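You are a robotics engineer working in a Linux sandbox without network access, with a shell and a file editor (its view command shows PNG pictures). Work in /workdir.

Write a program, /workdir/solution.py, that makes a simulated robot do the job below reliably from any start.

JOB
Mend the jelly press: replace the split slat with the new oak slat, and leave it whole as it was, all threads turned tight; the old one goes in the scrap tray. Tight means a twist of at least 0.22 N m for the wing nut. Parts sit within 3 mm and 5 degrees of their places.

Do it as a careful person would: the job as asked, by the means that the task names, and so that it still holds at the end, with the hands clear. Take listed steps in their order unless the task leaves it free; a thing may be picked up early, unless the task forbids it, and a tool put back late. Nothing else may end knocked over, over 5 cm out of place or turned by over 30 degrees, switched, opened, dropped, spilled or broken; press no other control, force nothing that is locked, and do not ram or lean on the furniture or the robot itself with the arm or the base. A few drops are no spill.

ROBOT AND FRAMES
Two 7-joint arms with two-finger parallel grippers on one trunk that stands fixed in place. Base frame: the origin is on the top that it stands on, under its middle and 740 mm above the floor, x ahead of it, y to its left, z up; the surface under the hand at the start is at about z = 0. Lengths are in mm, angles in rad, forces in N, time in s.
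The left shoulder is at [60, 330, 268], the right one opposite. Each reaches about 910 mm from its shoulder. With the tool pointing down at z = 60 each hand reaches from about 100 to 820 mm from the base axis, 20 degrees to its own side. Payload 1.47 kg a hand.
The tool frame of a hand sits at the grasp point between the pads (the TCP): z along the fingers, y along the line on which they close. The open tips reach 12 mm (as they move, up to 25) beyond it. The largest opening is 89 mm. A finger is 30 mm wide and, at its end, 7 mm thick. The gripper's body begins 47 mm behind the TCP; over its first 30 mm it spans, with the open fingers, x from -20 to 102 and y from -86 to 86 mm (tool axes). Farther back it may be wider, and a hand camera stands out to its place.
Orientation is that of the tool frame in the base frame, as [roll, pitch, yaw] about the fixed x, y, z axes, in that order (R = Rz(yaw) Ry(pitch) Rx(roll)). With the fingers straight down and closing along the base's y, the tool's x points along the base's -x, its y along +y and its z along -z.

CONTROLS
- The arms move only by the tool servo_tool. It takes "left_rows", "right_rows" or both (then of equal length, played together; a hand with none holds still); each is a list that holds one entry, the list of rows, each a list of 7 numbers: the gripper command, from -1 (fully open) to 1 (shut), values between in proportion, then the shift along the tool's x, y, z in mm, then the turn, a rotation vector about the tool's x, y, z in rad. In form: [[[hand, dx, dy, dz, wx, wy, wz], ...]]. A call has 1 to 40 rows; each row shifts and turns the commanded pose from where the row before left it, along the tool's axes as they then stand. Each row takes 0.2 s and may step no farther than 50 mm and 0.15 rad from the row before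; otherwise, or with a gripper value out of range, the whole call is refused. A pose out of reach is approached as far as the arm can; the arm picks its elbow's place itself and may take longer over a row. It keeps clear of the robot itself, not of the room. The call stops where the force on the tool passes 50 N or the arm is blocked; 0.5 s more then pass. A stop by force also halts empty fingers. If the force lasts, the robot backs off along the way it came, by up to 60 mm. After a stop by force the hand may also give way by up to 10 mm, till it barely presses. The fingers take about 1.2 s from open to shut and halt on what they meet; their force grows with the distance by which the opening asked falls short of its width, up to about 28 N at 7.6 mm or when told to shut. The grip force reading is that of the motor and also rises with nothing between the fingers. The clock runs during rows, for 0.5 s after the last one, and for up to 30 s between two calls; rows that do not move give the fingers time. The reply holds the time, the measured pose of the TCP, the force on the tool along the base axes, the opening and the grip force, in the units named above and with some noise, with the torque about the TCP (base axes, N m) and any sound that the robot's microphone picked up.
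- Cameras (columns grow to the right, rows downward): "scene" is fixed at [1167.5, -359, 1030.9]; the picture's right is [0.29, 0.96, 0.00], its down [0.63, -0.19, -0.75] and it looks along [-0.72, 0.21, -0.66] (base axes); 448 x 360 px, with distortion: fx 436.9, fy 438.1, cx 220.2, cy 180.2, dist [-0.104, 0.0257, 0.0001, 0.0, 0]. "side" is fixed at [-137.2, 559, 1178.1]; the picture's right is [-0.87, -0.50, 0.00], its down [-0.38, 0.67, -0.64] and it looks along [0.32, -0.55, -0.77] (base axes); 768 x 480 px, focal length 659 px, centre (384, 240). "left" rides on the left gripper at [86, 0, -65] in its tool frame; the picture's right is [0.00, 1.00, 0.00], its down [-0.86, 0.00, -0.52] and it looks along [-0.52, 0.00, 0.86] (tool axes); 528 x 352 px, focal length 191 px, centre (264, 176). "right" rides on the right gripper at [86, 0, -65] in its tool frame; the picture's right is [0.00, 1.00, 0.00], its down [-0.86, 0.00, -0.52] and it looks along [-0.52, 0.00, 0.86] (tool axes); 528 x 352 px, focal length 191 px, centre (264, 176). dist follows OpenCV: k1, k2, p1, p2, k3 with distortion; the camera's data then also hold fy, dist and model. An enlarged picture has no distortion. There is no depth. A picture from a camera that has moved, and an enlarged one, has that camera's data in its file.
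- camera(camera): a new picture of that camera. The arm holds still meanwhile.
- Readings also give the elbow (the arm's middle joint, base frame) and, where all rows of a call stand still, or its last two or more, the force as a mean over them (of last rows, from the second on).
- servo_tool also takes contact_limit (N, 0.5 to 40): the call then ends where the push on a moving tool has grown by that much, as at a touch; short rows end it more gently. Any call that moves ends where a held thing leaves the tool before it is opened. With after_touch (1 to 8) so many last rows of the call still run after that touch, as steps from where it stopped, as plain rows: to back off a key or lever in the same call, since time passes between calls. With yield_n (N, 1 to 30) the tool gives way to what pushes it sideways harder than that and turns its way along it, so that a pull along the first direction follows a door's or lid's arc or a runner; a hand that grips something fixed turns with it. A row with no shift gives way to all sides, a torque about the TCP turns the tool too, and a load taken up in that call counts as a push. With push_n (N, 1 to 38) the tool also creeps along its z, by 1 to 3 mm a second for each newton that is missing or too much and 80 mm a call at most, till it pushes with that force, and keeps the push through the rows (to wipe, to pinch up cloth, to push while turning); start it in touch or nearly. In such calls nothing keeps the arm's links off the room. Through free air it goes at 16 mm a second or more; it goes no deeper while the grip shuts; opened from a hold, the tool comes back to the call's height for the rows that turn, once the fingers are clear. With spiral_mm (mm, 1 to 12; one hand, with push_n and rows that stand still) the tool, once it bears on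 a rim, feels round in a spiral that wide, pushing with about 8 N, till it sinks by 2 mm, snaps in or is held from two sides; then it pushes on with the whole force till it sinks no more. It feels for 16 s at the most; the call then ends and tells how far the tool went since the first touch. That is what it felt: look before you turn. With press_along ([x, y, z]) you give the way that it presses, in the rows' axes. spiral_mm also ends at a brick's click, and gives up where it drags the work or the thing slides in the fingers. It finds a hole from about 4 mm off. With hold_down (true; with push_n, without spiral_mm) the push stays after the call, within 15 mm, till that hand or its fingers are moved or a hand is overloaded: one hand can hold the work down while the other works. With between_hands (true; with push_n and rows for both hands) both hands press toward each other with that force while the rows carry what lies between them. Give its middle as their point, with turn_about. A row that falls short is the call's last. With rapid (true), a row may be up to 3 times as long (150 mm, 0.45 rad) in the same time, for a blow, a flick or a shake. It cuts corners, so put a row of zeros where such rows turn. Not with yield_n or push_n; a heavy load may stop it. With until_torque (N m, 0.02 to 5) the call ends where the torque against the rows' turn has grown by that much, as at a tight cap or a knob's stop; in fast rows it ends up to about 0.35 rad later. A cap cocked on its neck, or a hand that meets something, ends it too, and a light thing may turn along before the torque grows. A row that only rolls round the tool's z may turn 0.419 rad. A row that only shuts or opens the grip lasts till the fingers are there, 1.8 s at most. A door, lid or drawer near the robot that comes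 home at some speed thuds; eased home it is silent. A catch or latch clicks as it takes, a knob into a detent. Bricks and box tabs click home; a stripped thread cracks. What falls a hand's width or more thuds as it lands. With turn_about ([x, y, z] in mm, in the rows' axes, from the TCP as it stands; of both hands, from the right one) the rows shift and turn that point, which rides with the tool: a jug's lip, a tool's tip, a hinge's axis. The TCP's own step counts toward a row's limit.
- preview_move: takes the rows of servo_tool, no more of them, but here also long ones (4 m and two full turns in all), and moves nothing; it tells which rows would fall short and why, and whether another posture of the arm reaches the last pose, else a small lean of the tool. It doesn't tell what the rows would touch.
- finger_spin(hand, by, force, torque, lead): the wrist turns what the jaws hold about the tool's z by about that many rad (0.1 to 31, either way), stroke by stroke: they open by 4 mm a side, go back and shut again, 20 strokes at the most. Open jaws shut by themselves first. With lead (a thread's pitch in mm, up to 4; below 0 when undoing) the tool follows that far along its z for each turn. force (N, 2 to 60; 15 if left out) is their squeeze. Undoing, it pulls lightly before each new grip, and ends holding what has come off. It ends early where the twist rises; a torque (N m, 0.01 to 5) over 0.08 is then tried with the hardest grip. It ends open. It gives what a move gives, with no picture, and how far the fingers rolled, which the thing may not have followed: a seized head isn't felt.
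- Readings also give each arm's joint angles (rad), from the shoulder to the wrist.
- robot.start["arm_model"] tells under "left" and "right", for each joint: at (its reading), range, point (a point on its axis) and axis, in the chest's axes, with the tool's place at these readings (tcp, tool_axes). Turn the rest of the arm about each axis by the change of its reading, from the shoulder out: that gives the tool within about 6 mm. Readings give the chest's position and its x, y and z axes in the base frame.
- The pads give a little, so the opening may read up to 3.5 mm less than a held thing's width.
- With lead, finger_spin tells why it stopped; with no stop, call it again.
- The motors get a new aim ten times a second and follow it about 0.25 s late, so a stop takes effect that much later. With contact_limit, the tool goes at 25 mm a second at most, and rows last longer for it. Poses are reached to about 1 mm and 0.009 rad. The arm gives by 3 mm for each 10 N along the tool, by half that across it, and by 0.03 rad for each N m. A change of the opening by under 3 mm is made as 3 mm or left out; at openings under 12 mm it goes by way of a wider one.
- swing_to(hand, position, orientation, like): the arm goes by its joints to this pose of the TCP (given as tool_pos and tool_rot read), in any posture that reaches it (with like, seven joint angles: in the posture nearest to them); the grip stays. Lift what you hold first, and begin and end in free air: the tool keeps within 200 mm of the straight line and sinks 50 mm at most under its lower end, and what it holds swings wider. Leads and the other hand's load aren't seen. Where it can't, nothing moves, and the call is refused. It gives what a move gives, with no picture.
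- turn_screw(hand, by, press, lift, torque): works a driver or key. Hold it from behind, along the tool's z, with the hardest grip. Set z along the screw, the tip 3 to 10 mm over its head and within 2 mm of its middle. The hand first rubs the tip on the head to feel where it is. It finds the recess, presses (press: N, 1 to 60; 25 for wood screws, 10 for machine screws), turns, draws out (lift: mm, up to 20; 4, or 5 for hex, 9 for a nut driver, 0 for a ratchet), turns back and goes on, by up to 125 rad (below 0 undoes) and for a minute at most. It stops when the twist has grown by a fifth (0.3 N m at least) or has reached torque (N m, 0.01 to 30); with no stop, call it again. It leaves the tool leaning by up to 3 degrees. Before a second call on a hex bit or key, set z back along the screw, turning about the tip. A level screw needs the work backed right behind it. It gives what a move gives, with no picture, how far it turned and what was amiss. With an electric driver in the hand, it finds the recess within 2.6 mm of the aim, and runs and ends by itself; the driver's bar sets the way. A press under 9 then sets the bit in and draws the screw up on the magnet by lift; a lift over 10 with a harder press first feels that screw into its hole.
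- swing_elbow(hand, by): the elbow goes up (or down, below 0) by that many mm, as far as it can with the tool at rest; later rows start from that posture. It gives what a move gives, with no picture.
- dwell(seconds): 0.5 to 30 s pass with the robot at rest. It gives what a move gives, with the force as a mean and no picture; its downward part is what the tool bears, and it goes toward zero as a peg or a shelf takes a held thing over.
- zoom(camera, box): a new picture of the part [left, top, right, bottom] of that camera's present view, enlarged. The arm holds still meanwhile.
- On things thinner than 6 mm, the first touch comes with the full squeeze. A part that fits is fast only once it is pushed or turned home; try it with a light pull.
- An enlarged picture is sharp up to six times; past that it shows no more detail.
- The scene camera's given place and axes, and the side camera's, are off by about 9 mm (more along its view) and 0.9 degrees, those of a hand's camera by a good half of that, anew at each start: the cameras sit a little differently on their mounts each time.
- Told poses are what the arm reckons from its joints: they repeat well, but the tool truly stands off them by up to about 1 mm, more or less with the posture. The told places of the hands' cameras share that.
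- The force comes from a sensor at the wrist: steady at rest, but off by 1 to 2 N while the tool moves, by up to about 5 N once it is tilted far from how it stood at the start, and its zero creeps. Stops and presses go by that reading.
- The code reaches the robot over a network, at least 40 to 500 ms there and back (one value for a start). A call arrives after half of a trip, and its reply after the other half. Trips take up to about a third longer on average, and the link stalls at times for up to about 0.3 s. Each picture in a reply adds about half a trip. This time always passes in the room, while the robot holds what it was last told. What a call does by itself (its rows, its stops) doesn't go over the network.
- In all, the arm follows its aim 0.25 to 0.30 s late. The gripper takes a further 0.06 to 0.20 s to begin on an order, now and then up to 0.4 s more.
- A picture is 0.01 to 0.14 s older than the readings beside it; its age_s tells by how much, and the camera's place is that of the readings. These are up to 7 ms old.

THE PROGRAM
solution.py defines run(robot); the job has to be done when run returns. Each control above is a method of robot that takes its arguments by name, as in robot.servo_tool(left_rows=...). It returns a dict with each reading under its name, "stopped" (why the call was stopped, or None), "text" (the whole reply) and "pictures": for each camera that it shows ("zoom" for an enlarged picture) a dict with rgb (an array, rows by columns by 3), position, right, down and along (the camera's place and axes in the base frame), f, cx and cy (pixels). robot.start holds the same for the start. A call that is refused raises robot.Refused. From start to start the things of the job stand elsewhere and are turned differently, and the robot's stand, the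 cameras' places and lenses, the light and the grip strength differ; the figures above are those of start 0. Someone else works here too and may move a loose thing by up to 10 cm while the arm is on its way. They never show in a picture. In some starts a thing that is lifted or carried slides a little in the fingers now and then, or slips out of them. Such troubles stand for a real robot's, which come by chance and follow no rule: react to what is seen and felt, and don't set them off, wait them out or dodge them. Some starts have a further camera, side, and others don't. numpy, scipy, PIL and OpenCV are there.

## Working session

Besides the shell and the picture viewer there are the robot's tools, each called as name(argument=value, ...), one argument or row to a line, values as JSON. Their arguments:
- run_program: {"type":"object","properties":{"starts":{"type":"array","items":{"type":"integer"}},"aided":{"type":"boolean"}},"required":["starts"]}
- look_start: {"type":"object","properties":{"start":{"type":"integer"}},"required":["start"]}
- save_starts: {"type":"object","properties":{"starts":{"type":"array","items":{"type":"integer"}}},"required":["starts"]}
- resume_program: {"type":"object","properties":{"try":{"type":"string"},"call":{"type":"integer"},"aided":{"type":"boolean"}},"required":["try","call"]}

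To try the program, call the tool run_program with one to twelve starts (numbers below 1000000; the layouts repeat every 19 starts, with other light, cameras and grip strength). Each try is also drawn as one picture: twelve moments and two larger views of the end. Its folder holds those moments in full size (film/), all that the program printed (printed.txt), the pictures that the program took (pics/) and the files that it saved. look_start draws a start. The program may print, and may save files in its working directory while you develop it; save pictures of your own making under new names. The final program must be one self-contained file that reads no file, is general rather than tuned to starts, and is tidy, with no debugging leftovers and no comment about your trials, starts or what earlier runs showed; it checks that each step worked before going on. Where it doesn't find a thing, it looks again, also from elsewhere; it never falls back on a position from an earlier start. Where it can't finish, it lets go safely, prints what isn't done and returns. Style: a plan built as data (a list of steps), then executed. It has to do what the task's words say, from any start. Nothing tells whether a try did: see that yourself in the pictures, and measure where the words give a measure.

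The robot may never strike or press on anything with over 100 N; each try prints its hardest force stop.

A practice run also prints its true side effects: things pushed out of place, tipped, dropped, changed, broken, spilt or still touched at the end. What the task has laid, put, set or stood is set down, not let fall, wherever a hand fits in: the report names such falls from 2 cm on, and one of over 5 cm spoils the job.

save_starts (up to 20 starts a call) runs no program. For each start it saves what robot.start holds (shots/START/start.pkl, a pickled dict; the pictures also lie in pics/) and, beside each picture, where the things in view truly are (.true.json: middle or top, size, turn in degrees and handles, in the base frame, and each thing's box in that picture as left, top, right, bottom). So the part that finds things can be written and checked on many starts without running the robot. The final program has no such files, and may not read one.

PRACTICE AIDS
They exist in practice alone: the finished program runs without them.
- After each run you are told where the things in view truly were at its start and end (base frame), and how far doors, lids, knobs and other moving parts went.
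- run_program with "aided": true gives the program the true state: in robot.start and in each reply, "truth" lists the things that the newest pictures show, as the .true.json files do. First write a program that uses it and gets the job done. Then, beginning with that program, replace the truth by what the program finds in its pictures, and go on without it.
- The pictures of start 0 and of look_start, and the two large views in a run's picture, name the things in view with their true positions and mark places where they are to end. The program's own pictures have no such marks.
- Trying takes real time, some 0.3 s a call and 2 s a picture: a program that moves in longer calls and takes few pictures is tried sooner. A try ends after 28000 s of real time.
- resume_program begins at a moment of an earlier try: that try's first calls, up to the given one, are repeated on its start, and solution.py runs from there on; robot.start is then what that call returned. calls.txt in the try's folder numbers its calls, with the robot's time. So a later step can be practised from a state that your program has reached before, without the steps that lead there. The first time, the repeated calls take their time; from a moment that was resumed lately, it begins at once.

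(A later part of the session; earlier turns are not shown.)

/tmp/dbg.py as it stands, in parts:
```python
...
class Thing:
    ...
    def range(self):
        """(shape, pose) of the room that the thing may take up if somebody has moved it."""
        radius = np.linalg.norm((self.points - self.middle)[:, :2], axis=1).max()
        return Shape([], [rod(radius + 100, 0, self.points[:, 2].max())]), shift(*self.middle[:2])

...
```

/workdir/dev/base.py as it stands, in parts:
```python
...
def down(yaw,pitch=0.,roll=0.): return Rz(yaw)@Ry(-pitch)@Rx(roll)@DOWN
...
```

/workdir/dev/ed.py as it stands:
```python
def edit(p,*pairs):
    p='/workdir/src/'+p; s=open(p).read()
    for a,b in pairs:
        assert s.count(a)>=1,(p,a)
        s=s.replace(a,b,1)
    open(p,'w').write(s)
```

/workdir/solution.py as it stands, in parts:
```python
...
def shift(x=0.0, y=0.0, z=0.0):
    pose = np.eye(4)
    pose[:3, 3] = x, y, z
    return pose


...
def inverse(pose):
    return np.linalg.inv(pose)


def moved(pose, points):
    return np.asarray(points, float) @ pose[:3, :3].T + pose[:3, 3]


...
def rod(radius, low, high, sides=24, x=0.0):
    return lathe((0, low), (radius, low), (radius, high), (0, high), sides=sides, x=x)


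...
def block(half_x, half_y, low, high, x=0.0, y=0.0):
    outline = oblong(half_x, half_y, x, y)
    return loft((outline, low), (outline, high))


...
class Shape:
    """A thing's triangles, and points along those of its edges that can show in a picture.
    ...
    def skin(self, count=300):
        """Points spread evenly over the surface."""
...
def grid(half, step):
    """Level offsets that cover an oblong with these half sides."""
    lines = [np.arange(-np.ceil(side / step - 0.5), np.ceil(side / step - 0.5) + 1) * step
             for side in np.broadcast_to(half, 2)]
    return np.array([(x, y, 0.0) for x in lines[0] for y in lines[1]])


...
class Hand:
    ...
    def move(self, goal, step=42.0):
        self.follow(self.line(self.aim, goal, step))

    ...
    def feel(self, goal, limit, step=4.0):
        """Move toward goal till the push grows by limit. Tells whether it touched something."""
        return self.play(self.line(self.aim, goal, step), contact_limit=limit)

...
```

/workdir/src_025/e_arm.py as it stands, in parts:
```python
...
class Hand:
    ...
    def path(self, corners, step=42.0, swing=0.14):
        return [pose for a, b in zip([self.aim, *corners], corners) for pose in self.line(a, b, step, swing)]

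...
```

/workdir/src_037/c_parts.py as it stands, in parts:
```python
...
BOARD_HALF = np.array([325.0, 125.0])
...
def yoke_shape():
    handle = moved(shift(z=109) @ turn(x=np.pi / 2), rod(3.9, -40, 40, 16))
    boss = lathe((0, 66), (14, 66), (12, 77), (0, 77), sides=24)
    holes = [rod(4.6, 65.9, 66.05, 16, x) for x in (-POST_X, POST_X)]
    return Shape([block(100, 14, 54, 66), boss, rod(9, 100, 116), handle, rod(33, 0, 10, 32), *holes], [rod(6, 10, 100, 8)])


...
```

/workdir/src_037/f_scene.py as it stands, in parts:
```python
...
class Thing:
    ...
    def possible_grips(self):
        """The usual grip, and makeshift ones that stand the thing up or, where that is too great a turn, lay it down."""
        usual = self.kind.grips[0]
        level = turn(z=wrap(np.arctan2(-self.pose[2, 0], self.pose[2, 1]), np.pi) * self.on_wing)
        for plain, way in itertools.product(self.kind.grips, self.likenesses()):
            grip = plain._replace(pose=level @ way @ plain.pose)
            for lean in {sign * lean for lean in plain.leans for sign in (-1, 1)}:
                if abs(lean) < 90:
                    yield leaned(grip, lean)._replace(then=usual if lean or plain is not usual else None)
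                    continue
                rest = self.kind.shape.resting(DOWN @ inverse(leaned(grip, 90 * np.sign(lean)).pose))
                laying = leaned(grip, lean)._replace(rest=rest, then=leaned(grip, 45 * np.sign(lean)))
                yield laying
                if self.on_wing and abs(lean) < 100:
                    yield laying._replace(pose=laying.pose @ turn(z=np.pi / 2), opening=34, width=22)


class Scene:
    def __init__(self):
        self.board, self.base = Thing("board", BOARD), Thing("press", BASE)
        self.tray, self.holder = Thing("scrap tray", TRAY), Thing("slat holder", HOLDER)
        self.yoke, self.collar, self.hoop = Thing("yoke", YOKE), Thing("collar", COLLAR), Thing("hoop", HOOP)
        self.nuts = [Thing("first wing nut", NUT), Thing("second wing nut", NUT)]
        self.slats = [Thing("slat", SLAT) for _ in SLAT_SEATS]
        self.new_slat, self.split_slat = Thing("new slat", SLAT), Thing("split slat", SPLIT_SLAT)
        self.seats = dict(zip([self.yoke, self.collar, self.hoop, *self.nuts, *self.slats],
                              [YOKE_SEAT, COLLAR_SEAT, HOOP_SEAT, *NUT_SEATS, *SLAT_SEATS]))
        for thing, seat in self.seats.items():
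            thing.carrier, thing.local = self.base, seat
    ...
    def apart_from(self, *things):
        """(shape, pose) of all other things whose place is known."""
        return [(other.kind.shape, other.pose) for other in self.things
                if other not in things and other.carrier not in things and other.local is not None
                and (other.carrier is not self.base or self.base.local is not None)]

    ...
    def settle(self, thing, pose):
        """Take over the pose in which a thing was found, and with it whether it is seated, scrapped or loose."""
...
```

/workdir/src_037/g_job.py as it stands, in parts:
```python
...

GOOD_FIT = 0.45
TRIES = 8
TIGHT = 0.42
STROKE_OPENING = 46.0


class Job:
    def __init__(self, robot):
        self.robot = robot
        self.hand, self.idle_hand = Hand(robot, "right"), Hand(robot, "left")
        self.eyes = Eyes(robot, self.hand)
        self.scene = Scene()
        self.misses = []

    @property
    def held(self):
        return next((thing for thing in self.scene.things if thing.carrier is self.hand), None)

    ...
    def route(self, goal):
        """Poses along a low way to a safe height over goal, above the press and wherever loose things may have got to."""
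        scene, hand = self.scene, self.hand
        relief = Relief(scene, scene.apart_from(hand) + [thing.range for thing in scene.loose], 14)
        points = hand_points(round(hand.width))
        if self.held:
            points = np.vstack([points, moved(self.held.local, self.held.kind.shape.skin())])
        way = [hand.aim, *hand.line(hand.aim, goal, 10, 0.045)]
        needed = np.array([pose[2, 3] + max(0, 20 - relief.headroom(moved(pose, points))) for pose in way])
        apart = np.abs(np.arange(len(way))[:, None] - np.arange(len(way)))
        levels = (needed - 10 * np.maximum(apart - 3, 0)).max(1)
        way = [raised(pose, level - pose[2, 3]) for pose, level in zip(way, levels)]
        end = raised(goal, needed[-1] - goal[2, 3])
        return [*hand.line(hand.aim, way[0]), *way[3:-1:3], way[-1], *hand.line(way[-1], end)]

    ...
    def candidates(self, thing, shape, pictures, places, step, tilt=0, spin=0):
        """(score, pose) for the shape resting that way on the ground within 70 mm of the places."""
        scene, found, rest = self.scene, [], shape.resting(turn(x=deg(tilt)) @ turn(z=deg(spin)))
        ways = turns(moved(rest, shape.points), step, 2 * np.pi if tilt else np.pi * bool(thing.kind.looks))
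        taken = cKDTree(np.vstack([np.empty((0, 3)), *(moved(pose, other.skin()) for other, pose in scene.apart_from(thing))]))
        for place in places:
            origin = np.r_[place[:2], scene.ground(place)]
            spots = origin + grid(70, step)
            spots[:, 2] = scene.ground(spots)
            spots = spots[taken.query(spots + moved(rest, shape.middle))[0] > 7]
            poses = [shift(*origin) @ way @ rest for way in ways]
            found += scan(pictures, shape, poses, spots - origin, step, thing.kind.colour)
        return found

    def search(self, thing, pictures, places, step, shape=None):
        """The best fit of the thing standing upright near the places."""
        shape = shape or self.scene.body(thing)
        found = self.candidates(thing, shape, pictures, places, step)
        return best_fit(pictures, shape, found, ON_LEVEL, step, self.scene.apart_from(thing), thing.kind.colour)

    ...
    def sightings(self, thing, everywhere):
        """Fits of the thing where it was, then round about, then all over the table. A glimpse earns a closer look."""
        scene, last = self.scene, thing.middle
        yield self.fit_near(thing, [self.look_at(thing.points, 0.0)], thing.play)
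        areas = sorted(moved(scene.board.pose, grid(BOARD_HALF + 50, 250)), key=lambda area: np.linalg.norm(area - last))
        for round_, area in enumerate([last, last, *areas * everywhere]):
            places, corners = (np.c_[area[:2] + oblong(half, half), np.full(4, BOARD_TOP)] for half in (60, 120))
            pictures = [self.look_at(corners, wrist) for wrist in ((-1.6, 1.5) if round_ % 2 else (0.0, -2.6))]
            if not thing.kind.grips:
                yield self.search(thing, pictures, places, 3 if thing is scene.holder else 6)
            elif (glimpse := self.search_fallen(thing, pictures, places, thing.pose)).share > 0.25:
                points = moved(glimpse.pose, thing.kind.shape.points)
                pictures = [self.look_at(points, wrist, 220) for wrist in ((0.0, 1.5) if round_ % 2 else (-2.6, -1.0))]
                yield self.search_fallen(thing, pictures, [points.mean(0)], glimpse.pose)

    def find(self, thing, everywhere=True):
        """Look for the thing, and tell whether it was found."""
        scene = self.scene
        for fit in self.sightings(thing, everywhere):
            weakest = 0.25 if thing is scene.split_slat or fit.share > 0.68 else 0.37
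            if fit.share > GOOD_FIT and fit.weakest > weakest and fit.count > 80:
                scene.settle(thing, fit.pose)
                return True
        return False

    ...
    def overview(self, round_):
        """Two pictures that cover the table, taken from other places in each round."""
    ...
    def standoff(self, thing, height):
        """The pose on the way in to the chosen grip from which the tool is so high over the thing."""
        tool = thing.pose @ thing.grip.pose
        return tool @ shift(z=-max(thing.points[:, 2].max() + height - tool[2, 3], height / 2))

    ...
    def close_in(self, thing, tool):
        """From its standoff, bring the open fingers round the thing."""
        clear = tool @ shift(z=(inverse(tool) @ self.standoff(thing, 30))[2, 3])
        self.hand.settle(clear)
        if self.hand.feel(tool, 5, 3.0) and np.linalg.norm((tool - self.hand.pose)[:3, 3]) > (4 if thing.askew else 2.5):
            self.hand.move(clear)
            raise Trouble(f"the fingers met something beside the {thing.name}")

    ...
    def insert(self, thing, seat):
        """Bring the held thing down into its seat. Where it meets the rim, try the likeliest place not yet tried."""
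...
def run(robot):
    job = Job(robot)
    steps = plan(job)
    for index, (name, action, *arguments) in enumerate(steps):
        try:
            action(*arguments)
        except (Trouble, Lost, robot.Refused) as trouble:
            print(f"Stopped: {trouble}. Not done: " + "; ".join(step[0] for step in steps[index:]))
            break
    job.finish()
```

```bash
cd /workdir && cat > /tmp/e.py <<'E'
import sys; sys.path.insert(0,'dev')
from ed import edit
edit('c_parts.py',
('''    return Shape([block(100, 14, 54, 66), boss, rod(9, 100, 116), handle, rod(33, 0, 10, 32), *holes], [rod(6, 10, 100, 8)])
''','''    bar, knob, plunger, spindle = block(100, 14, 54, 66), rod(9, 100, 116), rod(33, 0, 10, 32), rod(6, 10, 100, 8)
    return Shape([bar, boss, knob, handle, plunger, *holes], [spindle])
'''))
edit('f_scene.py',
('"""The usual grip, and makeshift ones that stand the thing up or, where that is too great a turn, lay it down."""',
 '"""The usual grip, and makeshift ones that stand the thing up or, where that is too far, lay it down."""'))
edit('g_job.py',
('"""Poses along a low way to a safe height over goal, above the press and wherever loose things may have got to."""',
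 '"""Poses along a low way to a safe height over goal, above the press and wherever loose things may be now."""'),
('''        taken = cKDTree(np.vstack([np.empty((0, 3)), *(moved(pose, other.skin()) for other, pose in scene.apart_from(thing))]))
''','''        skins = [moved(pose, other.skin()) for other, pose in scene.apart_from(thing)]
        taken = cKDTree(np.vstack([np.empty((0, 3)), *skins]))
'''),
('''        areas = sorted(moved(scene.board.pose, grid(BOARD_HALF + 50, 250)), key=lambda area: np.linalg.norm(area - last))
''','''        areas = moved(scene.board.pose, grid(BOARD_HALF + 50, 250))
        areas = sorted(areas, key=lambda area: np.linalg.norm(area - last))
'''),
('''        scene = self.scene
        for round_ in (1, 0, 2):
            fit = self.search(scene.tray, self.overview(round_), moved(scene.board.pose, grid(BOARD_HALF + 110, 130)), 8)
''','''        scene = self.scene
        places = moved(scene.board.pose, grid(BOARD_HALF + 110, 130))
        for round_ in (1, 0, 2):
            fit = self.search(scene.tray, self.overview(round_), places, 8)
'''),
('''        clear = tool @ shift(z=(inverse(tool) @ self.standoff(thing, 30))[2, 3])
        self.hand.settle(clear)
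        if self.hand.feel(tool, 5, 3.0) and np.linalg.norm((tool - self.hand.pose)[:3, 3]) > (4 if thing.askew else 2.5):
            self.hand.move(clear)
''','''        hand, clear = self.hand, tool @ shift(z=(inverse(tool) @ self.standoff(thing, 30))[2, 3])
        hand.settle(clear)
        if hand.feel(tool, 5, 3.0) and np.linalg.norm((tool - hand.pose)[:3, 3]) > (4 if thing.askew else 2.5):
            hand.move(clear)
'''),
('''    for index, (name, action, *arguments) in enumerate(steps):
''','''    for index, (_, action, *arguments) in enumerate(steps):
'''),
('''GOOD_FIT = 0.45
TRIES = 8
TIGHT = 0.42
STROKE_OPENING = 46.0
''','''GOOD_FIT = 0.45         # the share of a thing's edges that has to be seen
TRIES = 8               # for each part that is moved
TIGHT = 0.42            # N m at the wrist, well over the 0.22 that a wing nut needs
STROKE_OPENING = 46.0   # wide enough for the fingers to turn round the wings
'''),
('''class Job:
    def __init__''','''class Job:
    """What the robot can do with the things of the scene."""

    def __init__'''),
)
edit('f_scene.py',
('''class Scene:
    def __init__''','''class Scene:
    """All things, as they are thought to stand."""

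    def __init__'''))
E
python /tmp/e.py && ./build.sh && python dev/lint.py; grep -n "#" solution.py; (time python dev/t5.py) 2>&1 | tail -30
```

```text
34:# ---------------------------------------------------------------- poses (4 x 4 matrices)
93:# ---------------------------------------------------------------- shapes
94:# A solid is a closed stack of rings of points, shaped (rings, points, 3).
221:# ---------------------------------------------------------------- the parts
222:# Each part's origin is the middle of its underside; its x runs along its length.
318:# looks: in how many turns about its z it looks the same (0 for all).
319:# rests: the ways it may come to lie, as tilts about its x after a turn about its z, in degrees.
320:# grips: the usual one comes first.
322:# pose: the tool's, in the part's frame. opening: to come in with. width: to expect between the pads.
323:# leans: the degrees by which the tool may lean about its closing line.
324:# rest, then: a makeshift grip only serves to put the part down in the pose rest, to be taken with the grip then.
326:# How far it may be off in the fingers; the height over its seat to aim from; the depth and slack of the seat.
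369:# Where the parts sit, in the base's frame.
375:# ---------------------------------------------------------------- vision
478:# Of count edge points that should show, share were seen; of those that run the worst-seen way, weakest were.
480:# A play tells how far a thing may be off: along x, y, z and about them.
638:# ---------------------------------------------------------------- the arm
797:# ---------------------------------------------------------------- what is where
943:        # The instruction stand and the furniture rise behind the board.
988:# ---------------------------------------------------------------- the job
990:GOOD_FIT = 0.45         # the share of a thing's edges that has to be seen
991:TRIES = 8               # for each part that is moved
992:TIGHT = 0.42            # N m at the wrist, well over the 0.22 that a wing nut needs
993:STROKE_OPENING = 46.0   # wide enough for the fingers to turn round the wings
1010:    # ------------------------------------------------------------ getting about
1066:    # ------------------------------------------------------------ finding things
1276:    # ------------------------------------------------------------ taking things
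1364:            # The fingertips have to go right down to catch the wing that lies on the ground.
1412:    # ------------------------------------------------------------ putting things down
1522:    # ------------------------------------------------------------ putting things in their seats
1586:    # ------------------------------------------------------------ the wing nuts
1655:    # ------------------------------------------------------------ steps
0 521 2 . . . . . . 5.0s | 1 453 3 . . . . . . 3.9s | 2 475 5 . . . . . . 3.9s | 3 499 4 . . . . . . 8.2s | 4 527 7 . . . . . . 5.5s | 5 271 3 . . . . . . 5.9s | 6 390 6 . . . . . . 4.3s | 7 531 7 . . . . . . 5.5s | 8 448 4 . . . . . . 7.5s | 9 582 4 . . . . . . 8.3s | 10 317 7 . . . . . . 4.5s | 11 208 6 . . . . . . 4.2s | 12 501 6 . . . . . . 6.6s | 13 595 4 . . . . . . 4.7s | 14 517 5 . . . . . . 7.8s | 15 599 4 . . . . . . 4.7s | 16 219 3 . . . . . . 4.5s | 17 629 5 . . . . . . 6.0s | 18 217 7 . . . . . . 3.9s | 
real	1m47.585s
user	1m47.416s
sys	0m0.224s
```

run_program(
  starts=[100,101,102,103,104,105,106,107,108,109],
)

```text
start 100: the program ran to its end; ended at 1050 s after 639 calls; force stops 0; side effects: none; picture: runs/038_start100/film.png
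truly, at the start (base frame, mm): jelly press base middle [336.0, 99.0, 109.0], turned -90.0 degrees; oak slat middle [312.0, -170.0, 52.0], turned -86.0 degrees; oak slat middle [299.0, 72.0, 68.0], turned -54.0 degrees; oak slat middle [322.0, 56.0, 68.0], turned -18.0 degrees; oak slat middle [350.0, 56.0, 68.0], turned 18.0 degrees; oak slat middle [373.0, 73.0, 68.0], turned 54.0 degrees; oak slat middle [382.0, 100.0, 68.0], turned 90.0 degrees; oak slat middle [373.0, 127.0, 68.0], turned 126.0 degrees; cage hoop middle [336.0, 99.0, 104.0], turned -90.0 degrees; filling collar middle [336.0, 99.0, 123.0], turned -90.0 degrees; press yoke middle [336.0, 99.0, 183.0], turned -90.0 degrees; wing nut middle [335.0, 186.0, 202.0], turned -90.0 degrees; wing nut middle [336.0, 12.0, 202.0], turned -90.0 degrees; split slat middle [290.0, 99.0, 68.0], turned -90.0 degrees; scrap tray inside top [417.0, -151.0, 16.0], turned 133.0 degrees; press board middle [360.0, 33.0, 14.0], turned -86.0 degrees
truly, at the end (base frame, mm): jelly press base middle [336.0, 98.0, 109.0], turned -90.0 degrees; oak slat middle [290.0, 98.0, 68.0], turned -90.0 degrees; oak slat middle [299.0, 71.0, 68.0], turned -54.0 degrees; oak slat middle [350.0, 55.0, 68.0], turned 18.0 degrees; oak slat middle [373.0, 71.0, 68.0], turned 54.0 degrees; oak slat middle [382.0, 98.0, 68.0], turned 90.0 degrees; oak slat middle [373.0, 125.0, 68.0], turned 126.0 degrees; cage hoop middle [336.0, 99.0, 104.0], turned -89.0 degrees; filling collar middle [336.0, 98.0, 123.0], turned -91.0 degrees; press yoke middle [336.0, 99.0, 183.0], turned -90.0 degrees; wing nut middle [335.0, 185.0, 202.0], turned 122.0 degrees; wing nut middle [336.0, 11.0, 202.0], turned -73.0 degrees; split slat middle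 [417.0, -152.0, 27.0], turned -17.0 degrees; scrap tray inside top [417.0, -151.0, 16.0], turned 133.0 degrees; press board middle [360.0, 33.0, 14.0], turned -86.0 degrees; scrap tray middle [417.0, -151.0, 25.0], turned 133.0 degrees

start 101: the program ran to its end; ended at 1159 s after 640 calls; force stops 0; side effects: none; picture: runs/038_start101/film.png
truly, at the start (base frame, mm): jelly press base middle [237.0, -73.0, 109.0], turned -87.0 degrees; oak slat middle [205.0, -235.0, 52.0], turned -90.0 degrees; oak slat middle [201.0, -101.0, 68.0], turned -51.0 degrees; oak slat middle [225.0, -117.0, 68.0], turned -15.0 degrees; oak slat middle [253.0, -116.0, 68.0], turned 21.0 degrees; oak slat middle [275.0, -98.0, 68.0], turned 57.0 degrees; oak slat middle [283.0, -70.0, 68.0], turned 93.0 degrees; oak slat middle [273.0, -44.0, 68.0], turned 129.0 degrees; oak slat middle [249.0, -28.0, 68.0], turned 165.0 degrees; oak slat middle [221.0, -30.0, 68.0], turned -159.0 degrees; oak slat middle [198.0, -47.0, 68.0], turned -123.0 degrees; cage hoop middle [237.0, -73.0, 104.0], turned -87.0 degrees; filling collar middle [237.0, -73.0, 123.0], turned -87.0 degrees; press yoke middle [237.0, -73.0, 183.0], turned -87.0 degrees; wing nut middle [233.0, 14.0, 202.0], turned -87.0 degrees; wing nut middle [241.0, -159.0, 202.0], turned -87.0 degrees
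truly, at the end (base frame, mm): jelly press base middle [236.0, -73.0, 109.0], turned -87.0 degrees; oak slat middle [190.0, -75.0, 68.0], turned -87.0 degrees; oak slat middle [200.0, -101.0, 68.0], turned -51.0 degrees; oak slat middle [224.0, -117.0, 68.0], turned -15.0 degrees; oak slat middle [252.0, -115.0, 68.0], turned 21.0 degrees; oak slat middle [275.0, -98.0, 68.0], turned 57.0 degrees; oak slat middle [282.0, -70.0, 68.0], turned 93.0 degrees; oak slat middle [272.0, -44.0, 68.0], turned 129.0 degrees; oak slat middle [248.0, -28.0, 68.0], turned 165.0 degrees; oak slat middle [220.0, -29.0, 68.0], turned -159.0 degrees; oak slat middle [198.0, -47.0, 68.0], turned -123.0 degrees; cage hoop middle [236.0, -72.0, 104.0], turned -87.0 degrees; filling collar middle [236.0, -72.0, 123.0], turned -86.0 degrees; press yoke middle [236.0, -72.0, 183.0], turned -88.0 degrees; wing nut middle [232.0, 14.0, 202.0], turned 119.0 degrees; wing nut middle [240.0, -160.0, 202.0], turned 99.0 degrees

start 102: the program ran to its end; ended at 1121 s after 653 calls; force stops 0; side effects: none; picture: runs/038_start102/film.png
truly, at the start (base frame, mm): jelly press base middle [371.0, 90.0, 109.0], turned -77.0 degrees; oak slat middle [274.0, -224.0, 52.0], turned -96.0 degrees; oak slat middle [341.0, 56.0, 68.0], turned -41.0 degrees; oak slat middle [367.0, 45.0, 68.0], turned -5.0 degrees; oak slat middle [414.0, 72.0, 68.0], turned 67.0 degrees; oak slat middle [416.0, 101.0, 68.0], turned 103.0 degrees; oak slat middle [402.0, 125.0, 68.0], turned 139.0 degrees; oak slat middle [375.0, 136.0, 68.0], turned 175.0 degrees; oak slat middle [348.0, 130.0, 68.0], turned -149.0 degrees; oak slat middle [329.0, 108.0, 68.0], turned -113.0 degrees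; cage hoop middle [371.0, 90.0, 104.0], turned -77.0 degrees; filling collar middle [371.0, 90.0, 123.0], turned -77.0 degrees; press yoke middle [371.0, 90.0, 183.0], turned -77.0 degrees; wing nut middle [352.0, 175.0, 202.0], turned -77.0 degrees; wing nut middle [391.0, 6.0, 202.0], turned -77.0 degrees; split slat middle [326.0, 80.0, 68.0], turned -77.0 degrees
truly, at the end (base frame, mm): jelly press base middle [371.0, 89.0, 109.0], turned -77.0 degrees; oak slat middle [326.0, 78.0, 68.0], turned 103.0 degrees; oak slat middle [414.0, 71.0, 68.0], turned 67.0 degrees; oak slat middle [416.0, 99.0, 68.0], turned 103.0 degrees; oak slat middle [402.0, 123.0, 68.0], turned 139.0 degrees; oak slat middle [376.0, 135.0, 68.0], turned 175.0 degrees; oak slat middle [347.0, 128.0, 68.0], turned -149.0 degrees; oak slat middle [329.0, 107.0, 68.0], turned -113.0 degrees; cage hoop middle [371.0, 89.0, 104.0], turned -79.0 degrees; filling collar middle [371.0, 89.0, 123.0], turned -79.0 degrees; press yoke middle [371.0, 89.0, 183.0], turned -77.0 degrees; wing nut middle [352.0, 174.0, 202.0], turned -60.0 degrees; wing nut middle [391.0, 4.0, 202.0], turned 105.0 degrees; split slat middle [376.0, -304.0, 27.0], turned -97.0 degrees; scrap tray inside top [379.0, -298.0, 16.0], turned -96.0 degrees; press board middle [356.0, -32.0, 14.0], turned -96.0 degrees

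start 103: the program ran to its end; ended at 1020 s after 662 calls; force stops 0; side effects: none; picture: runs/038_start103/film.png
truly, at the start (base frame, mm): jelly press base middle [289.0, 125.0, 109.0], turned -119.0 degrees; oak slat middle [202.0, -123.0, 52.0], turned -99.0 degrees; oak slat middle [243.0, 119.0, 68.0], turned -83.0 degrees; oak slat middle [256.0, 94.0, 68.0], turned -47.0 degrees; oak slat middle [281.0, 80.0, 68.0], turned -11.0 degrees; oak slat middle [309.0, 84.0, 68.0], turned 25.0 degrees; oak slat middle [329.0, 103.0, 68.0], turned 61.0 degrees; oak slat middle [297.0, 171.0, 68.0], turned 169.0 degrees; oak slat middle [269.0, 167.0, 68.0], turned -155.0 degrees; cage hoop middle [289.0, 125.0, 104.0], turned -119.0 degrees; filling collar middle [289.0, 125.0, 123.0], turned -119.0 degrees; press yoke middle [289.0, 125.0, 183.0], turned -119.0 degrees; wing nut middle [331.0, 202.0, 202.0], turned -119.0 degrees; wing nut middle [247.0, 49.0, 202.0], turned -119.0 degrees; split slat middle [249.0, 147.0, 68.0], turned -119.0 degrees; scrap tray inside top [309.0, -110.0, 16.0], turned -145.0 degrees
truly, at the end (base frame, mm): jelly press base middle [288.0, 125.0, 109.0], turned -119.0 degrees; oak slat middle [248.0, 147.0, 68.0], turned 61.0 degrees; oak slat middle [242.0, 119.0, 68.0], turned -83.0 degrees; oak slat middle [254.0, 93.0, 68.0], turned -47.0 degrees; oak slat middle [279.0, 80.0, 68.0], turned -11.0 degrees; oak slat middle [308.0, 83.0, 68.0], turned 25.0 degrees; oak slat middle [328.0, 103.0, 68.0], turned 61.0 degrees; oak slat middle [296.0, 170.0, 68.0], turned 169.0 degrees; oak slat middle [268.0, 167.0, 68.0], turned -155.0 degrees; cage hoop middle [288.0, 125.0, 104.0], turned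 -118.0 degrees; filling collar middle [289.0, 126.0, 123.0], turned -119.0 degrees; press yoke middle [288.0, 125.0, 183.0], turned -119.0 degrees; wing nut middle [330.0, 201.0, 202.0], turned 123.0 degrees; wing nut middle [246.0, 48.0, 202.0], turned -59.0 degrees; split slat middle [310.0, -111.0, 27.0], turned -35.0 degrees; scrap tray inside top [309.0, -110.0, 16.0], turned -145.0 degrees

start 104: the program ran to its end; ended at 1034 s after 647 calls; force stops 0; side effects: none; picture: runs/038_start104/film.png
truly, at the start (base frame, mm): jelly press base middle [294.0, 107.0, 109.0], turned -113.0 degrees; oak slat middle [251.0, -208.0, 52.0], turned -85.0 degrees; oak slat middle [250.0, 97.0, 68.0], turned -77.0 degrees; oak slat middle [291.0, 61.0, 68.0], turned -5.0 degrees; oak slat middle [318.0, 68.0, 68.0], turned 31.0 degrees; oak slat middle [337.0, 89.0, 68.0], turned 67.0 degrees; oak slat middle [339.0, 118.0, 68.0], turned 103.0 degrees; oak slat middle [324.0, 142.0, 68.0], turned 139.0 degrees; oak slat middle [298.0, 153.0, 68.0], turned 175.0 degrees; oak slat middle [271.0, 146.0, 68.0], turned -149.0 degrees; cage hoop middle [294.0, 107.0, 104.0], turned -113.0 degrees; filling collar middle [294.0, 107.0, 123.0], turned -113.0 degrees; press yoke middle [294.0, 107.0, 183.0], turned -113.0 degrees; wing nut middle [328.0, 187.0, 202.0], turned -113.0 degrees; wing nut middle [261.0, 27.0, 202.0], turned -113.0 degrees; split slat middle [252.0, 125.0, 68.0], turned -113.0 degrees
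truly, at the end (base frame, mm): jelly press base middle [294.0, 107.0, 109.0], turned -113.0 degrees; oak slat middle [251.0, 125.0, 68.0], turned -112.0 degrees; oak slat middle [249.0, 96.0, 68.0], turned -77.0 degrees; oak slat middle [290.0, 61.0, 68.0], turned -5.0 degrees; oak slat middle [317.0, 67.0, 68.0], turned 31.0 degrees; oak slat middle [336.0, 89.0, 68.0], turned 67.0 degrees; oak slat middle [339.0, 117.0, 68.0], turned 103.0 degrees; oak slat middle [324.0, 141.0, 68.0], turned 139.0 degrees; oak slat middle [298.0, 152.0, 68.0], turned 175.0 degrees; oak slat middle [270.0, 146.0, 68.0], turned -149.0 degrees; cage hoop middle [294.0, 107.0, 104.0], turned -113.0 degrees; filling collar middle [295.0, 107.0, 123.0], turned -110.0 degrees; press yoke middle [294.0, 107.0, 183.0], turned -113.0 degrees; wing nut middle [328.0, 187.0, 202.0], turned 122.0 degrees; wing nut middle [260.0, 26.0, 202.0], turned -65.0 degrees; split slat middle [384.0, -143.0, 27.0], turned -143.0 degrees

start 105: the program ran to its end; ended at 1118 s after 672 calls; force stops 0; side effects: none; picture: runs/038_start105/film.png
truly, at the start (base frame, mm): jelly press base middle [228.0, -81.0, 109.0], turned -65.0 degrees; oak slat middle [222.0, -375.0, 52.0], turned -87.0 degrees; oak slat middle [205.0, -121.0, 68.0], turned -29.0 degrees; oak slat middle [233.0, -126.0, 68.0], turned 7.0 degrees; oak slat middle [259.0, -115.0, 68.0], turned 43.0 degrees; oak slat middle [273.0, -90.0, 68.0], turned 79.0 degrees; oak slat middle [270.0, -62.0, 68.0], turned 115.0 degrees; oak slat middle [251.0, -41.0, 68.0], turned 151.0 degrees; oak slat middle [223.0, -35.0, 68.0], turned -173.0 degrees; oak slat middle [197.0, -47.0, 68.0], turned -137.0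 degrees; oak slat middle [183.0, -72.0, 68.0], turned -101.0 degrees; cage hoop middle [228.0, -81.0, 104.0], turned -65.0 degrees; filling collar middle [228.0, -81.0, 123.0], turned -65.0 degrees; press yoke middle [228.0, -81.0, 183.0], turned -65.0 degrees; wing nut middle [192.0, -2.0, 202.0], turned -65.0 degrees; wing nut middle [264.0, -160.0, 202.0], turned -65.0 degrees
truly, at the end (base frame, mm): jelly press base middle [228.0, -80.0, 109.0], turned -66.0 degrees; oak slat middle [186.0, -99.0, 68.0], turned 115.0 degrees; oak slat middle [233.0, -126.0, 68.0], turned 6.0 degrees; oak slat middle [259.0, -114.0, 68.0], turned 43.0 degrees; oak slat middle [273.0, -89.0, 68.0], turned 78.0 degrees; oak slat middle [270.0, -61.0, 68.0], turned 115.0 degrees; oak slat middle [251.0, -40.0, 68.0], turned 150.0 degrees; oak slat middle [223.0, -34.0, 68.0], turned -174.0 degrees; oak slat middle [197.0, -46.0, 68.0], turned -137.0 degrees; oak slat middle [183.0, -71.0, 68.0], turned -102.0 degrees; cage hoop middle [228.0, -79.0, 104.0], turned -66.0 degrees; filling collar middle [229.0, -79.0, 123.0], turned -65.0 degrees; press yoke middle [228.0, -79.0, 183.0], turned -66.0 degrees; wing nut middle [192.0, -1.0, 202.0], turned 130.0 degrees; wing nut middle [264.0, -159.0, 202.0], turned 96.0 degrees; split slat middle [334.0, -351.0, 27.0], turned 56.0 degrees

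start 106: the program ran to its end; ended at 1226 s after 690 calls; force stops 0; side effects: none; picture: runs/038_start106/film.png
truly, at the start (base frame, mm): jelly press base middle [349.0, -18.0, 109.0], turned -72.0 degrees; oak slat middle [310.0, -172.0, 52.0], turned -90.0 degrees; oak slat middle [321.0, -55.0, 68.0], turned -36.0 degrees; oak slat middle [348.0, -64.0, 68.0], turned 0.0 degrees; oak slat middle [375.0, -56.0, 68.0], turned 36.0 degrees; oak slat middle [392.0, -4.0, 68.0], turned 108.0 degrees; oak slat middle [349.0, 28.0, 68.0], turned 180.0 degrees; oak slat middle [322.0, 19.0, 68.0], turned -144.0 degrees; oak slat middle [305.0, -4.0, 68.0], turned -108.0 degrees; cage hoop middle [349.0, -18.0, 104.0], turned -72.0 degrees; filling collar middle [349.0, -18.0, 123.0], turned -72.0 degrees; press yoke middle [349.0, -18.0, 183.0], turned -72.0 degrees; wing nut middle [322.0, 65.0, 202.0], turned -72.0 degrees; wing nut middle [375.0, -101.0, 202.0], turned -72.0 degrees; split slat middle [305.0, -32.0, 68.0], turned -72.0 degrees; scrap tray inside top [422.0, -233.0, 16.0], turned -90.0 degrees
truly, at the end (base frame, mm): jelly press base middle [349.0, -20.0, 109.0], turned -72.0 degrees; oak slat middle [306.0, -34.0, 68.0], turned -73.0 degrees; oak slat middle [322.0, -57.0, 68.0], turned -36.0 degrees; oak slat middle [349.0, -66.0, 68.0], turned 0.0 degrees; oak slat middle [376.0, -57.0, 68.0], turned 36.0 degrees; oak slat middle [393.0, -6.0, 68.0], turned 108.0 degrees; oak slat middle [350.0, 26.0, 68.0], turned 179.0 degrees; oak slat middle [323.0, 18.0, 68.0], turned -144.0 degrees; oak slat middle [306.0, -5.0, 68.0], turned -108.0 degrees; cage hoop middle [350.0, -19.0, 104.0], turned -73.0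 degrees; filling collar middle [350.0, -19.0, 123.0], turned -72.0 degrees; press yoke middle [350.0, -19.0, 183.0], turned -72.0 degrees; wing nut middle [323.0, 63.0, 202.0], turned 118.0 degrees; wing nut middle [376.0, -103.0, 202.0], turned -84.0 degrees; split slat middle [426.0, -231.0, 27.0], turned 37.0 degrees; scrap tray inside top [423.0, -233.0, 16.0], turned -90.0 degrees
yoke: the yoke was not where it had been
yoke: it slipped out of the fingers

start 107: the program ran to its end; ended at 1002 s after 647 calls; force stops 0; side effects: none; picture: runs/038_start107/film.png
truly, at the start (base frame, mm): jelly press base middle [275.0, 24.0, 109.0], turned -76.0 degrees; oak slat middle [271.0, -263.0, 52.0], turned -85.0 degrees; oak slat middle [246.0, -11.0, 68.0], turned -40.0 degrees; oak slat middle [272.0, -22.0, 68.0], turned -4.0 degrees; oak slat middle [318.0, 7.0, 68.0], turned 68.0 degrees; oak slat middle [320.0, 35.0, 68.0], turned 104.0 degrees; oak slat middle [305.0, 59.0, 68.0], turned 140.0 degrees; oak slat middle [278.0, 70.0, 68.0], turned 176.0 degrees; oak slat middle [251.0, 63.0, 68.0], turned -148.0 degrees; oak slat middle [232.0, 41.0, 68.0], turned -112.0 degrees; cage hoop middle [275.0, 24.0, 104.0], turned -76.0 degrees; filling collar middle [275.0, 24.0, 123.0], turned -76.0 degrees; press yoke middle [275.0, 24.0, 183.0], turned -76.0 degrees; wing nut middle [254.0, 108.0, 202.0], turned -76.0 degrees; wing nut middle [296.0, -60.0, 202.0], turned -76.0 degrees; split slat middle [230.0, 13.0, 68.0], turned -76.0 degrees
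truly, at the end (base frame, mm): jelly press base middle [274.0, 24.0, 109.0], turned -76.0 degrees; oak slat middle [229.0, 13.0, 68.0], turned 104.0 degrees; oak slat middle [317.0, 7.0, 68.0], turned 68.0 degrees; oak slat middle [319.0, 35.0, 68.0], turned 104.0 degrees; oak slat middle [304.0, 59.0, 68.0], turned 140.0 degrees; oak slat middle [277.0, 70.0, 68.0], turned 176.0 degrees; oak slat middle [250.0, 64.0, 68.0], turned -148.0 degrees; oak slat middle [231.0, 42.0, 68.0], turned -112.0 degrees; cage hoop middle [275.0, 25.0, 104.0], turned -76.0 degrees; filling collar middle [275.0, 25.0, 123.0], turned -75.0 degrees; press yoke middle [275.0, 25.0, 183.0], turned -76.0 degrees; wing nut middle [253.0, 109.0, 202.0], turned 123.0 degrees; wing nut middle [295.0, -60.0, 202.0], turned 106.0 degrees; split slat middle [372.0, -230.0, 27.0], turned -16.0 degrees; scrap tray inside top [372.0, -231.0, 16.0], turned 154.0 degrees; press board middle [314.0, -59.0, 14.0], turned -85.0 degrees

start 108: the program ran to its end; ended at 1047 s after 648 calls; force stops 0; side effects: none; picture: runs/038_start108/film.png
truly, at the start (base frame, mm): jelly press base middle [316.0, 100.0, 109.0], turned -94.0 degrees; oak slat middle [274.0, -272.0, 52.0], turned -93.0 degrees; oak slat middle [277.0, 76.0, 68.0], turned -58.0 degrees; oak slat middle [299.0, 57.0, 68.0], turned -22.0 degrees; oak slat middle [305.0, 145.0, 68.0], turned -166.0 degrees; oak slat middle [281.0, 130.0, 68.0], turned -130.0 degrees; cage hoop middle [316.0, 100.0, 104.0], turned -94.0 degrees; filling collar middle [316.0, 100.0, 123.0], turned -94.0 degrees; press yoke middle [316.0, 100.0, 183.0], turned -94.0 degrees; wing nut middle [322.0, 187.0, 202.0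], turned -94.0 degrees; wing nut middle [310.0, 13.0, 202.0], turned -94.0 degrees; split slat middle [270.0, 103.0, 68.0], turned -94.0 degrees; scrap tray inside top [367.0, -232.0, 16.0], turned 79.0 degrees; press board middle [343.0, -74.0, 14.0], turned -93.0 degrees
truly, at the end (base frame, mm): jelly press base middle [314.0, 99.0, 109.0], turned -94.0 degrees; oak slat middle [269.0, 102.0, 68.0], turned 86.0 degrees; oak slat middle [275.0, 75.0, 68.0], turned -58.0 degrees; oak slat middle [303.0, 144.0, 68.0], turned -166.0 degrees; oak slat middle [279.0, 129.0, 68.0], turned -130.0 degrees; cage hoop middle [315.0, 100.0, 104.0], turned -94.0 degrees; filling collar middle [315.0, 99.0, 123.0], turned -93.0 degrees; press yoke middle [315.0, 100.0, 183.0], turned -94.0 degrees; wing nut middle [321.0, 186.0, 202.0], turned 118.0 degrees; wing nut middle [308.0, 12.0, 202.0], turned 114.0 degrees; split slat middle [366.0, -234.0, 27.0], turned -43.0 degrees; scrap tray inside top [367.0, -232.0, 16.0], turned 79.0 degrees; press board middle [343.0, -75.0, 14.0], turned -93.0 degrees

start 109: the program ran to its end; ended at 1128 s after 642 calls; force stops 0; side effects: none; picture: runs/038_start109/film.png
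truly, at the start (base frame, mm): jelly press base middle [306.0, 51.0, 109.0], turned -81.0 degrees; oak slat middle [273.0, -217.0, 52.0], turned -88.0 degrees; oak slat middle [273.0, 18.0, 68.0], turned -45.0 degrees; oak slat middle [298.0, 5.0, 68.0], turned -9.0 degrees; oak slat middle [326.0, 9.0, 68.0], turned 27.0 degrees; oak slat middle [347.0, 29.0, 68.0], turned 63.0 degrees; oak slat middle [351.0, 57.0, 68.0], turned 99.0 degrees; oak slat middle [339.0, 83.0, 68.0], turned 135.0 degrees; oak slat middle [313.0, 96.0, 68.0], turned 171.0 degrees; oak slat middle [285.0, 92.0, 68.0], turned -153.0 degrees; oak slat middle [265.0, 72.0, 68.0], turned -117.0 degrees; cage hoop middle [306.0, 51.0, 104.0], turned -81.0 degrees; filling collar middle [306.0, 51.0, 123.0], turned -81.0 degrees; press yoke middle [306.0, 51.0, 183.0], turned -81.0 degrees; wing nut middle [293.0, 137.0, 202.0], turned -81.0 degrees; wing nut middle [319.0, -35.0, 202.0], turned -81.0 degrees
truly, at the end (base frame, mm): jelly press base middle [307.0, 51.0, 109.0], turned -81.0 degrees; oak slat middle [262.0, 45.0, 68.0], turned 99.0 degrees; oak slat middle [274.0, 19.0, 68.0], turned -45.0 degrees; oak slat middle [300.0, 6.0, 68.0], turned -10.0 degrees; oak slat middle [328.0, 10.0, 68.0], turned 26.0 degrees; oak slat middle [348.0, 30.0, 68.0], turned 62.0 degrees; oak slat middle [353.0, 58.0, 68.0], turned 99.0 degrees; oak slat middle [340.0, 83.0, 68.0], turned 134.0 degrees; oak slat middle [315.0, 96.0, 68.0], turned 170.0 degrees; oak slat middle [287.0, 92.0, 68.0], turned -153.0 degrees; oak slat middle [266.0, 72.0, 68.0], turned -118.0 degrees; cage hoop middle [307.0, 52.0, 104.0], turned -82.0 degrees; filling collar middle [307.0, 51.0, 123.0], turned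 -81.0 degrees; press yoke middle [308.0, 51.0, 183.0], turned -82.0 degrees; wing nut middle [294.0, 137.0, 202.0], turned 124.0 degrees; wing nut middle [320.0, -35.0, 202.0], turned 109.0 degrees
```

View /workdir/runs/038_start101/film.png

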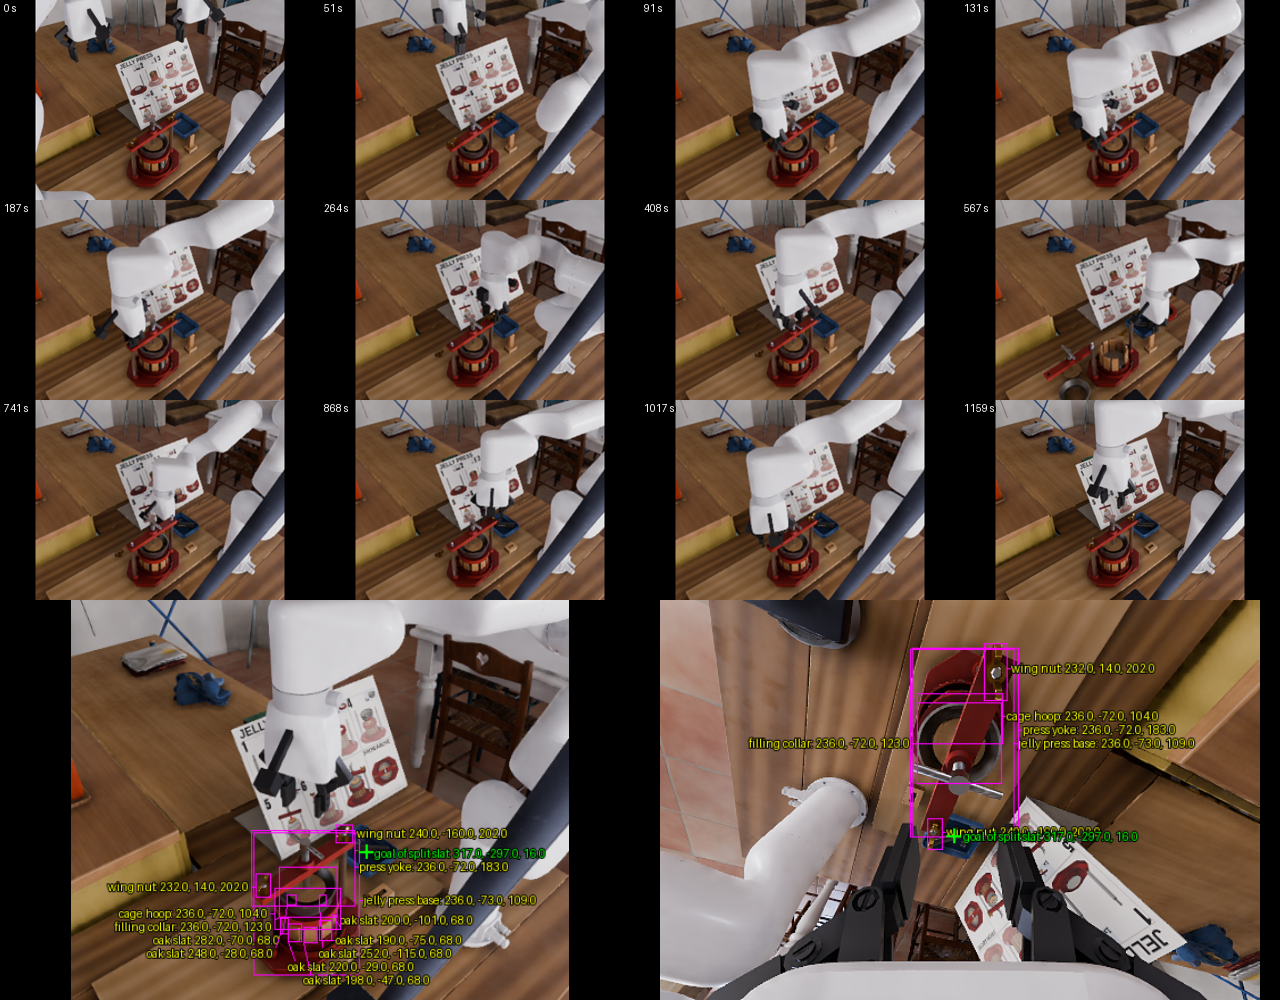

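View /workdir/runs/038_start109/film.png

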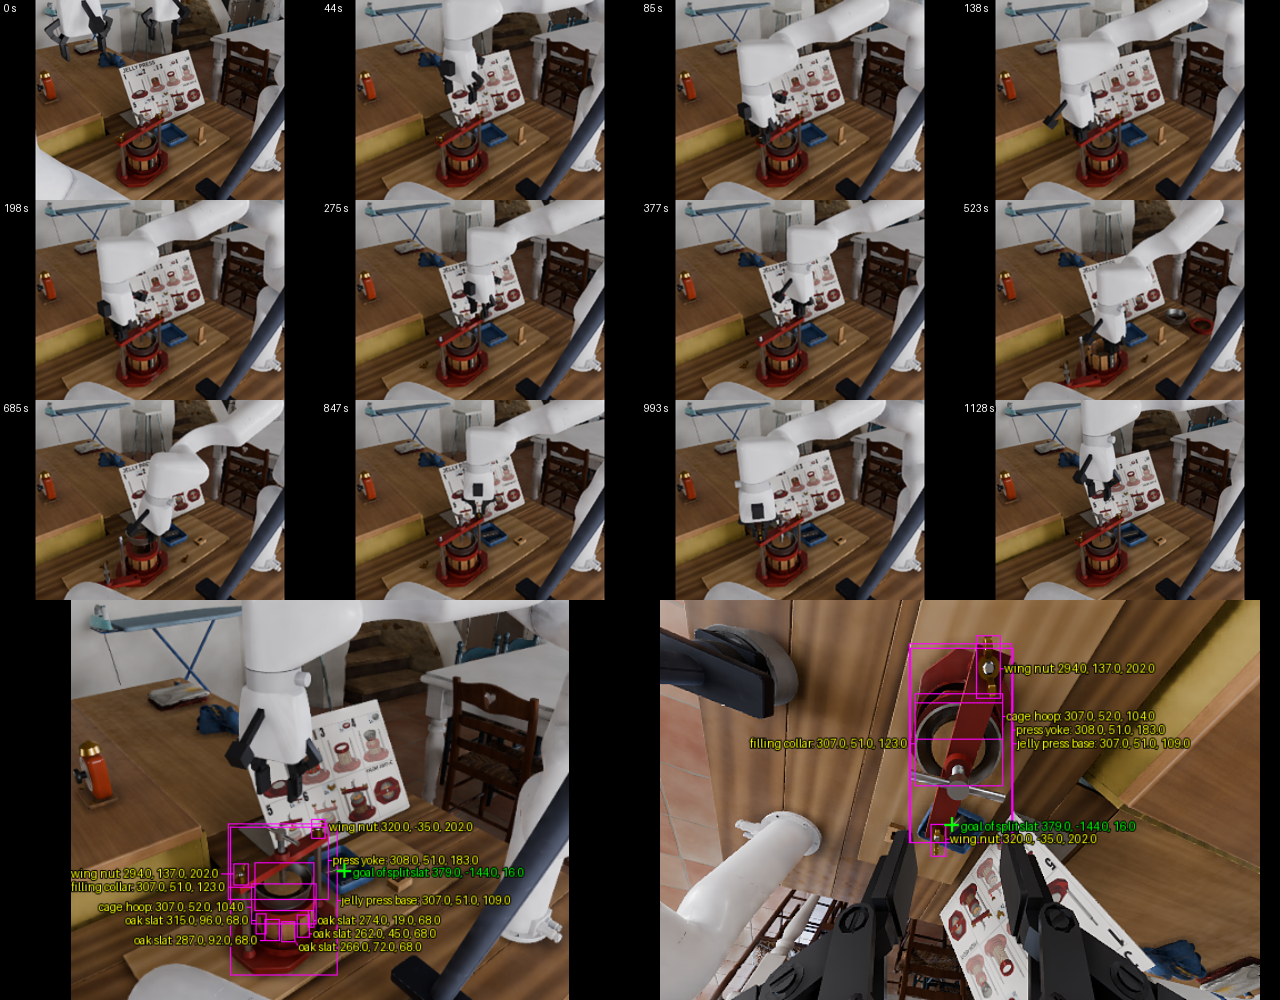

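```bash
cd /workdir; cp solution.py clean_038.py; cp -r src src_038; ls runs/038_start106 runs/038_start106/film runs/038_start106/pics | head -120; sed -n 1,5p runs/038_start106/calls.txt | cut -c1-300; tail -22 runs/038_start106/calls.txt | cut -c1-260
```

```text
runs/038_start106:
calls.txt
film
film.png
pics
printed.txt
solution.py

runs/038_start106/film:
00_0s.png
01_48s.png
02_89s.png
03_146s.png
04_206s.png
05_289s.png
06_400s.png
07_553s.png
08_732s.png
09_905s.png
10_1058s.png
11_1226s.png

runs/038_start106/pics:
000_left.json
000_left.png
000_right.json
000_right.png
000_scene.json
000_scene.png
000_side.json
000_side.png
005_right.json
005_right.png
008_right.json
008_right.png
011_zoom.json
011_zoom.png
014_zoom.json
014_zoom.png
016_zoom.json
016_zoom.png
020_zoom.json
020_zoom.png
024_right.json
024_right.png
027_right.json
027_right.png
030_zoom.json
030_zoom.png
037_zoom.json
037_zoom.png
157_zoom.json
157_zoom.png
165_zoom.json
165_zoom.png
170_zoom.json
170_zoom.png
258_zoom.json
258_zoom.png
267_zoom.json
267_zoom.png
272_zoom.json
272_zoom.png
281_zoom.json
281_zoom.png
289_zoom.json
289_zoom.png
295_zoom.json
295_zoom.png
302_zoom.json
302_zoom.png
311_zoom.json
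311_zoom.png
316_zoom.json
316_zoom.png
323_zoom.json
323_zoom.png
332_zoom.json
332_zoom.png
334_zoom.json
334_zoom.png
339_zoom.json
339_zoom.png
346_zoom.json
346_zoom.png
347_zoom.json
347_zoom.png
358_zoom.json
358_zoom.png
360_zoom.json
360_zoom.png
365_zoom.json
365_zoom.png
373_zoom.json
373_zoom.png
374_zoom.json
374_zoom.png
385_zoom.json
385_zoom.png
390_zoom.json
390_zoom.png
401_zoom.json
401_zoom.png
402_zoom.json
402_zoom.png
412_zoom.json
412_zoom.png
418_zoom.json
418_zoom.png
426_zoom.json
426_zoom.png
427_zoom.json
427_zoom.png
437_zoom.json
437_zoom.png
443_zoom.json
443_zoom.png
446_zoom.json
446_zoom.png
448_zoom.json
1 3.1 s servo_tool
2 4.1 s servo_tool
3 6.4 s servo_tool
4 6.7 s camera
5 7.8 s servo_tool
669 1197.5 s servo_tool
670 1198.5 s servo_tool
671 1200.3 s servo_tool
672 1203.7 s servo_tool
673 1205.3 s servo_tool
674 1207.7 s servo_tool
675 1208.7 s servo_tool
676 1210.4 s servo_tool
677 1212.0 s servo_tool
678 1213.0 s servo_tool
679 1214.0 s servo_tool
680 1215.0 s servo_tool
681 1216.0 s servo_tool
682 1216.9 s servo_tool
683 1217.9 s servo_tool
684 1219.5 s servo_tool
685 1221.3 s servo_tool
686 1221.5 s zoom
687 1223.8 s servo_tool
688 1224.0 s zoom
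689 1225.3 s servo_tool
690 1226.3 s servo_tool
```

```bash
cd /workdir; cat > dev/trays.py <<'E'
import sys,glob,cv2,numpy as np
ims=[]
for r in sys.argv[1:]:
    best=[]
    for f in sorted(glob.glob(f'runs/{r}/pics/*_zoom.png')):
        im=cv2.imread(f); b=(im[...,0]>1.2*im[...,2].astype(float)).mean()
        if b>0.12: best.append((f,im))
    f,im=best[-1]; im=cv2.resize(im,(480,320)); cv2.putText(im,r+' '+f[-12:],(4,18),0,.55,(0,255,255),2); ims.append(im)
while len(ims)%3: ims.append(ims[0]*0)
cv2.imwrite('/tmp/trays.png',np.vstack([np.hstack(ims[i:i+3]) for i in range(0,len(ims),3)]))
E
python dev/trays.py 038_start101 038_start109 038_start106
```

```text
(no output)
```

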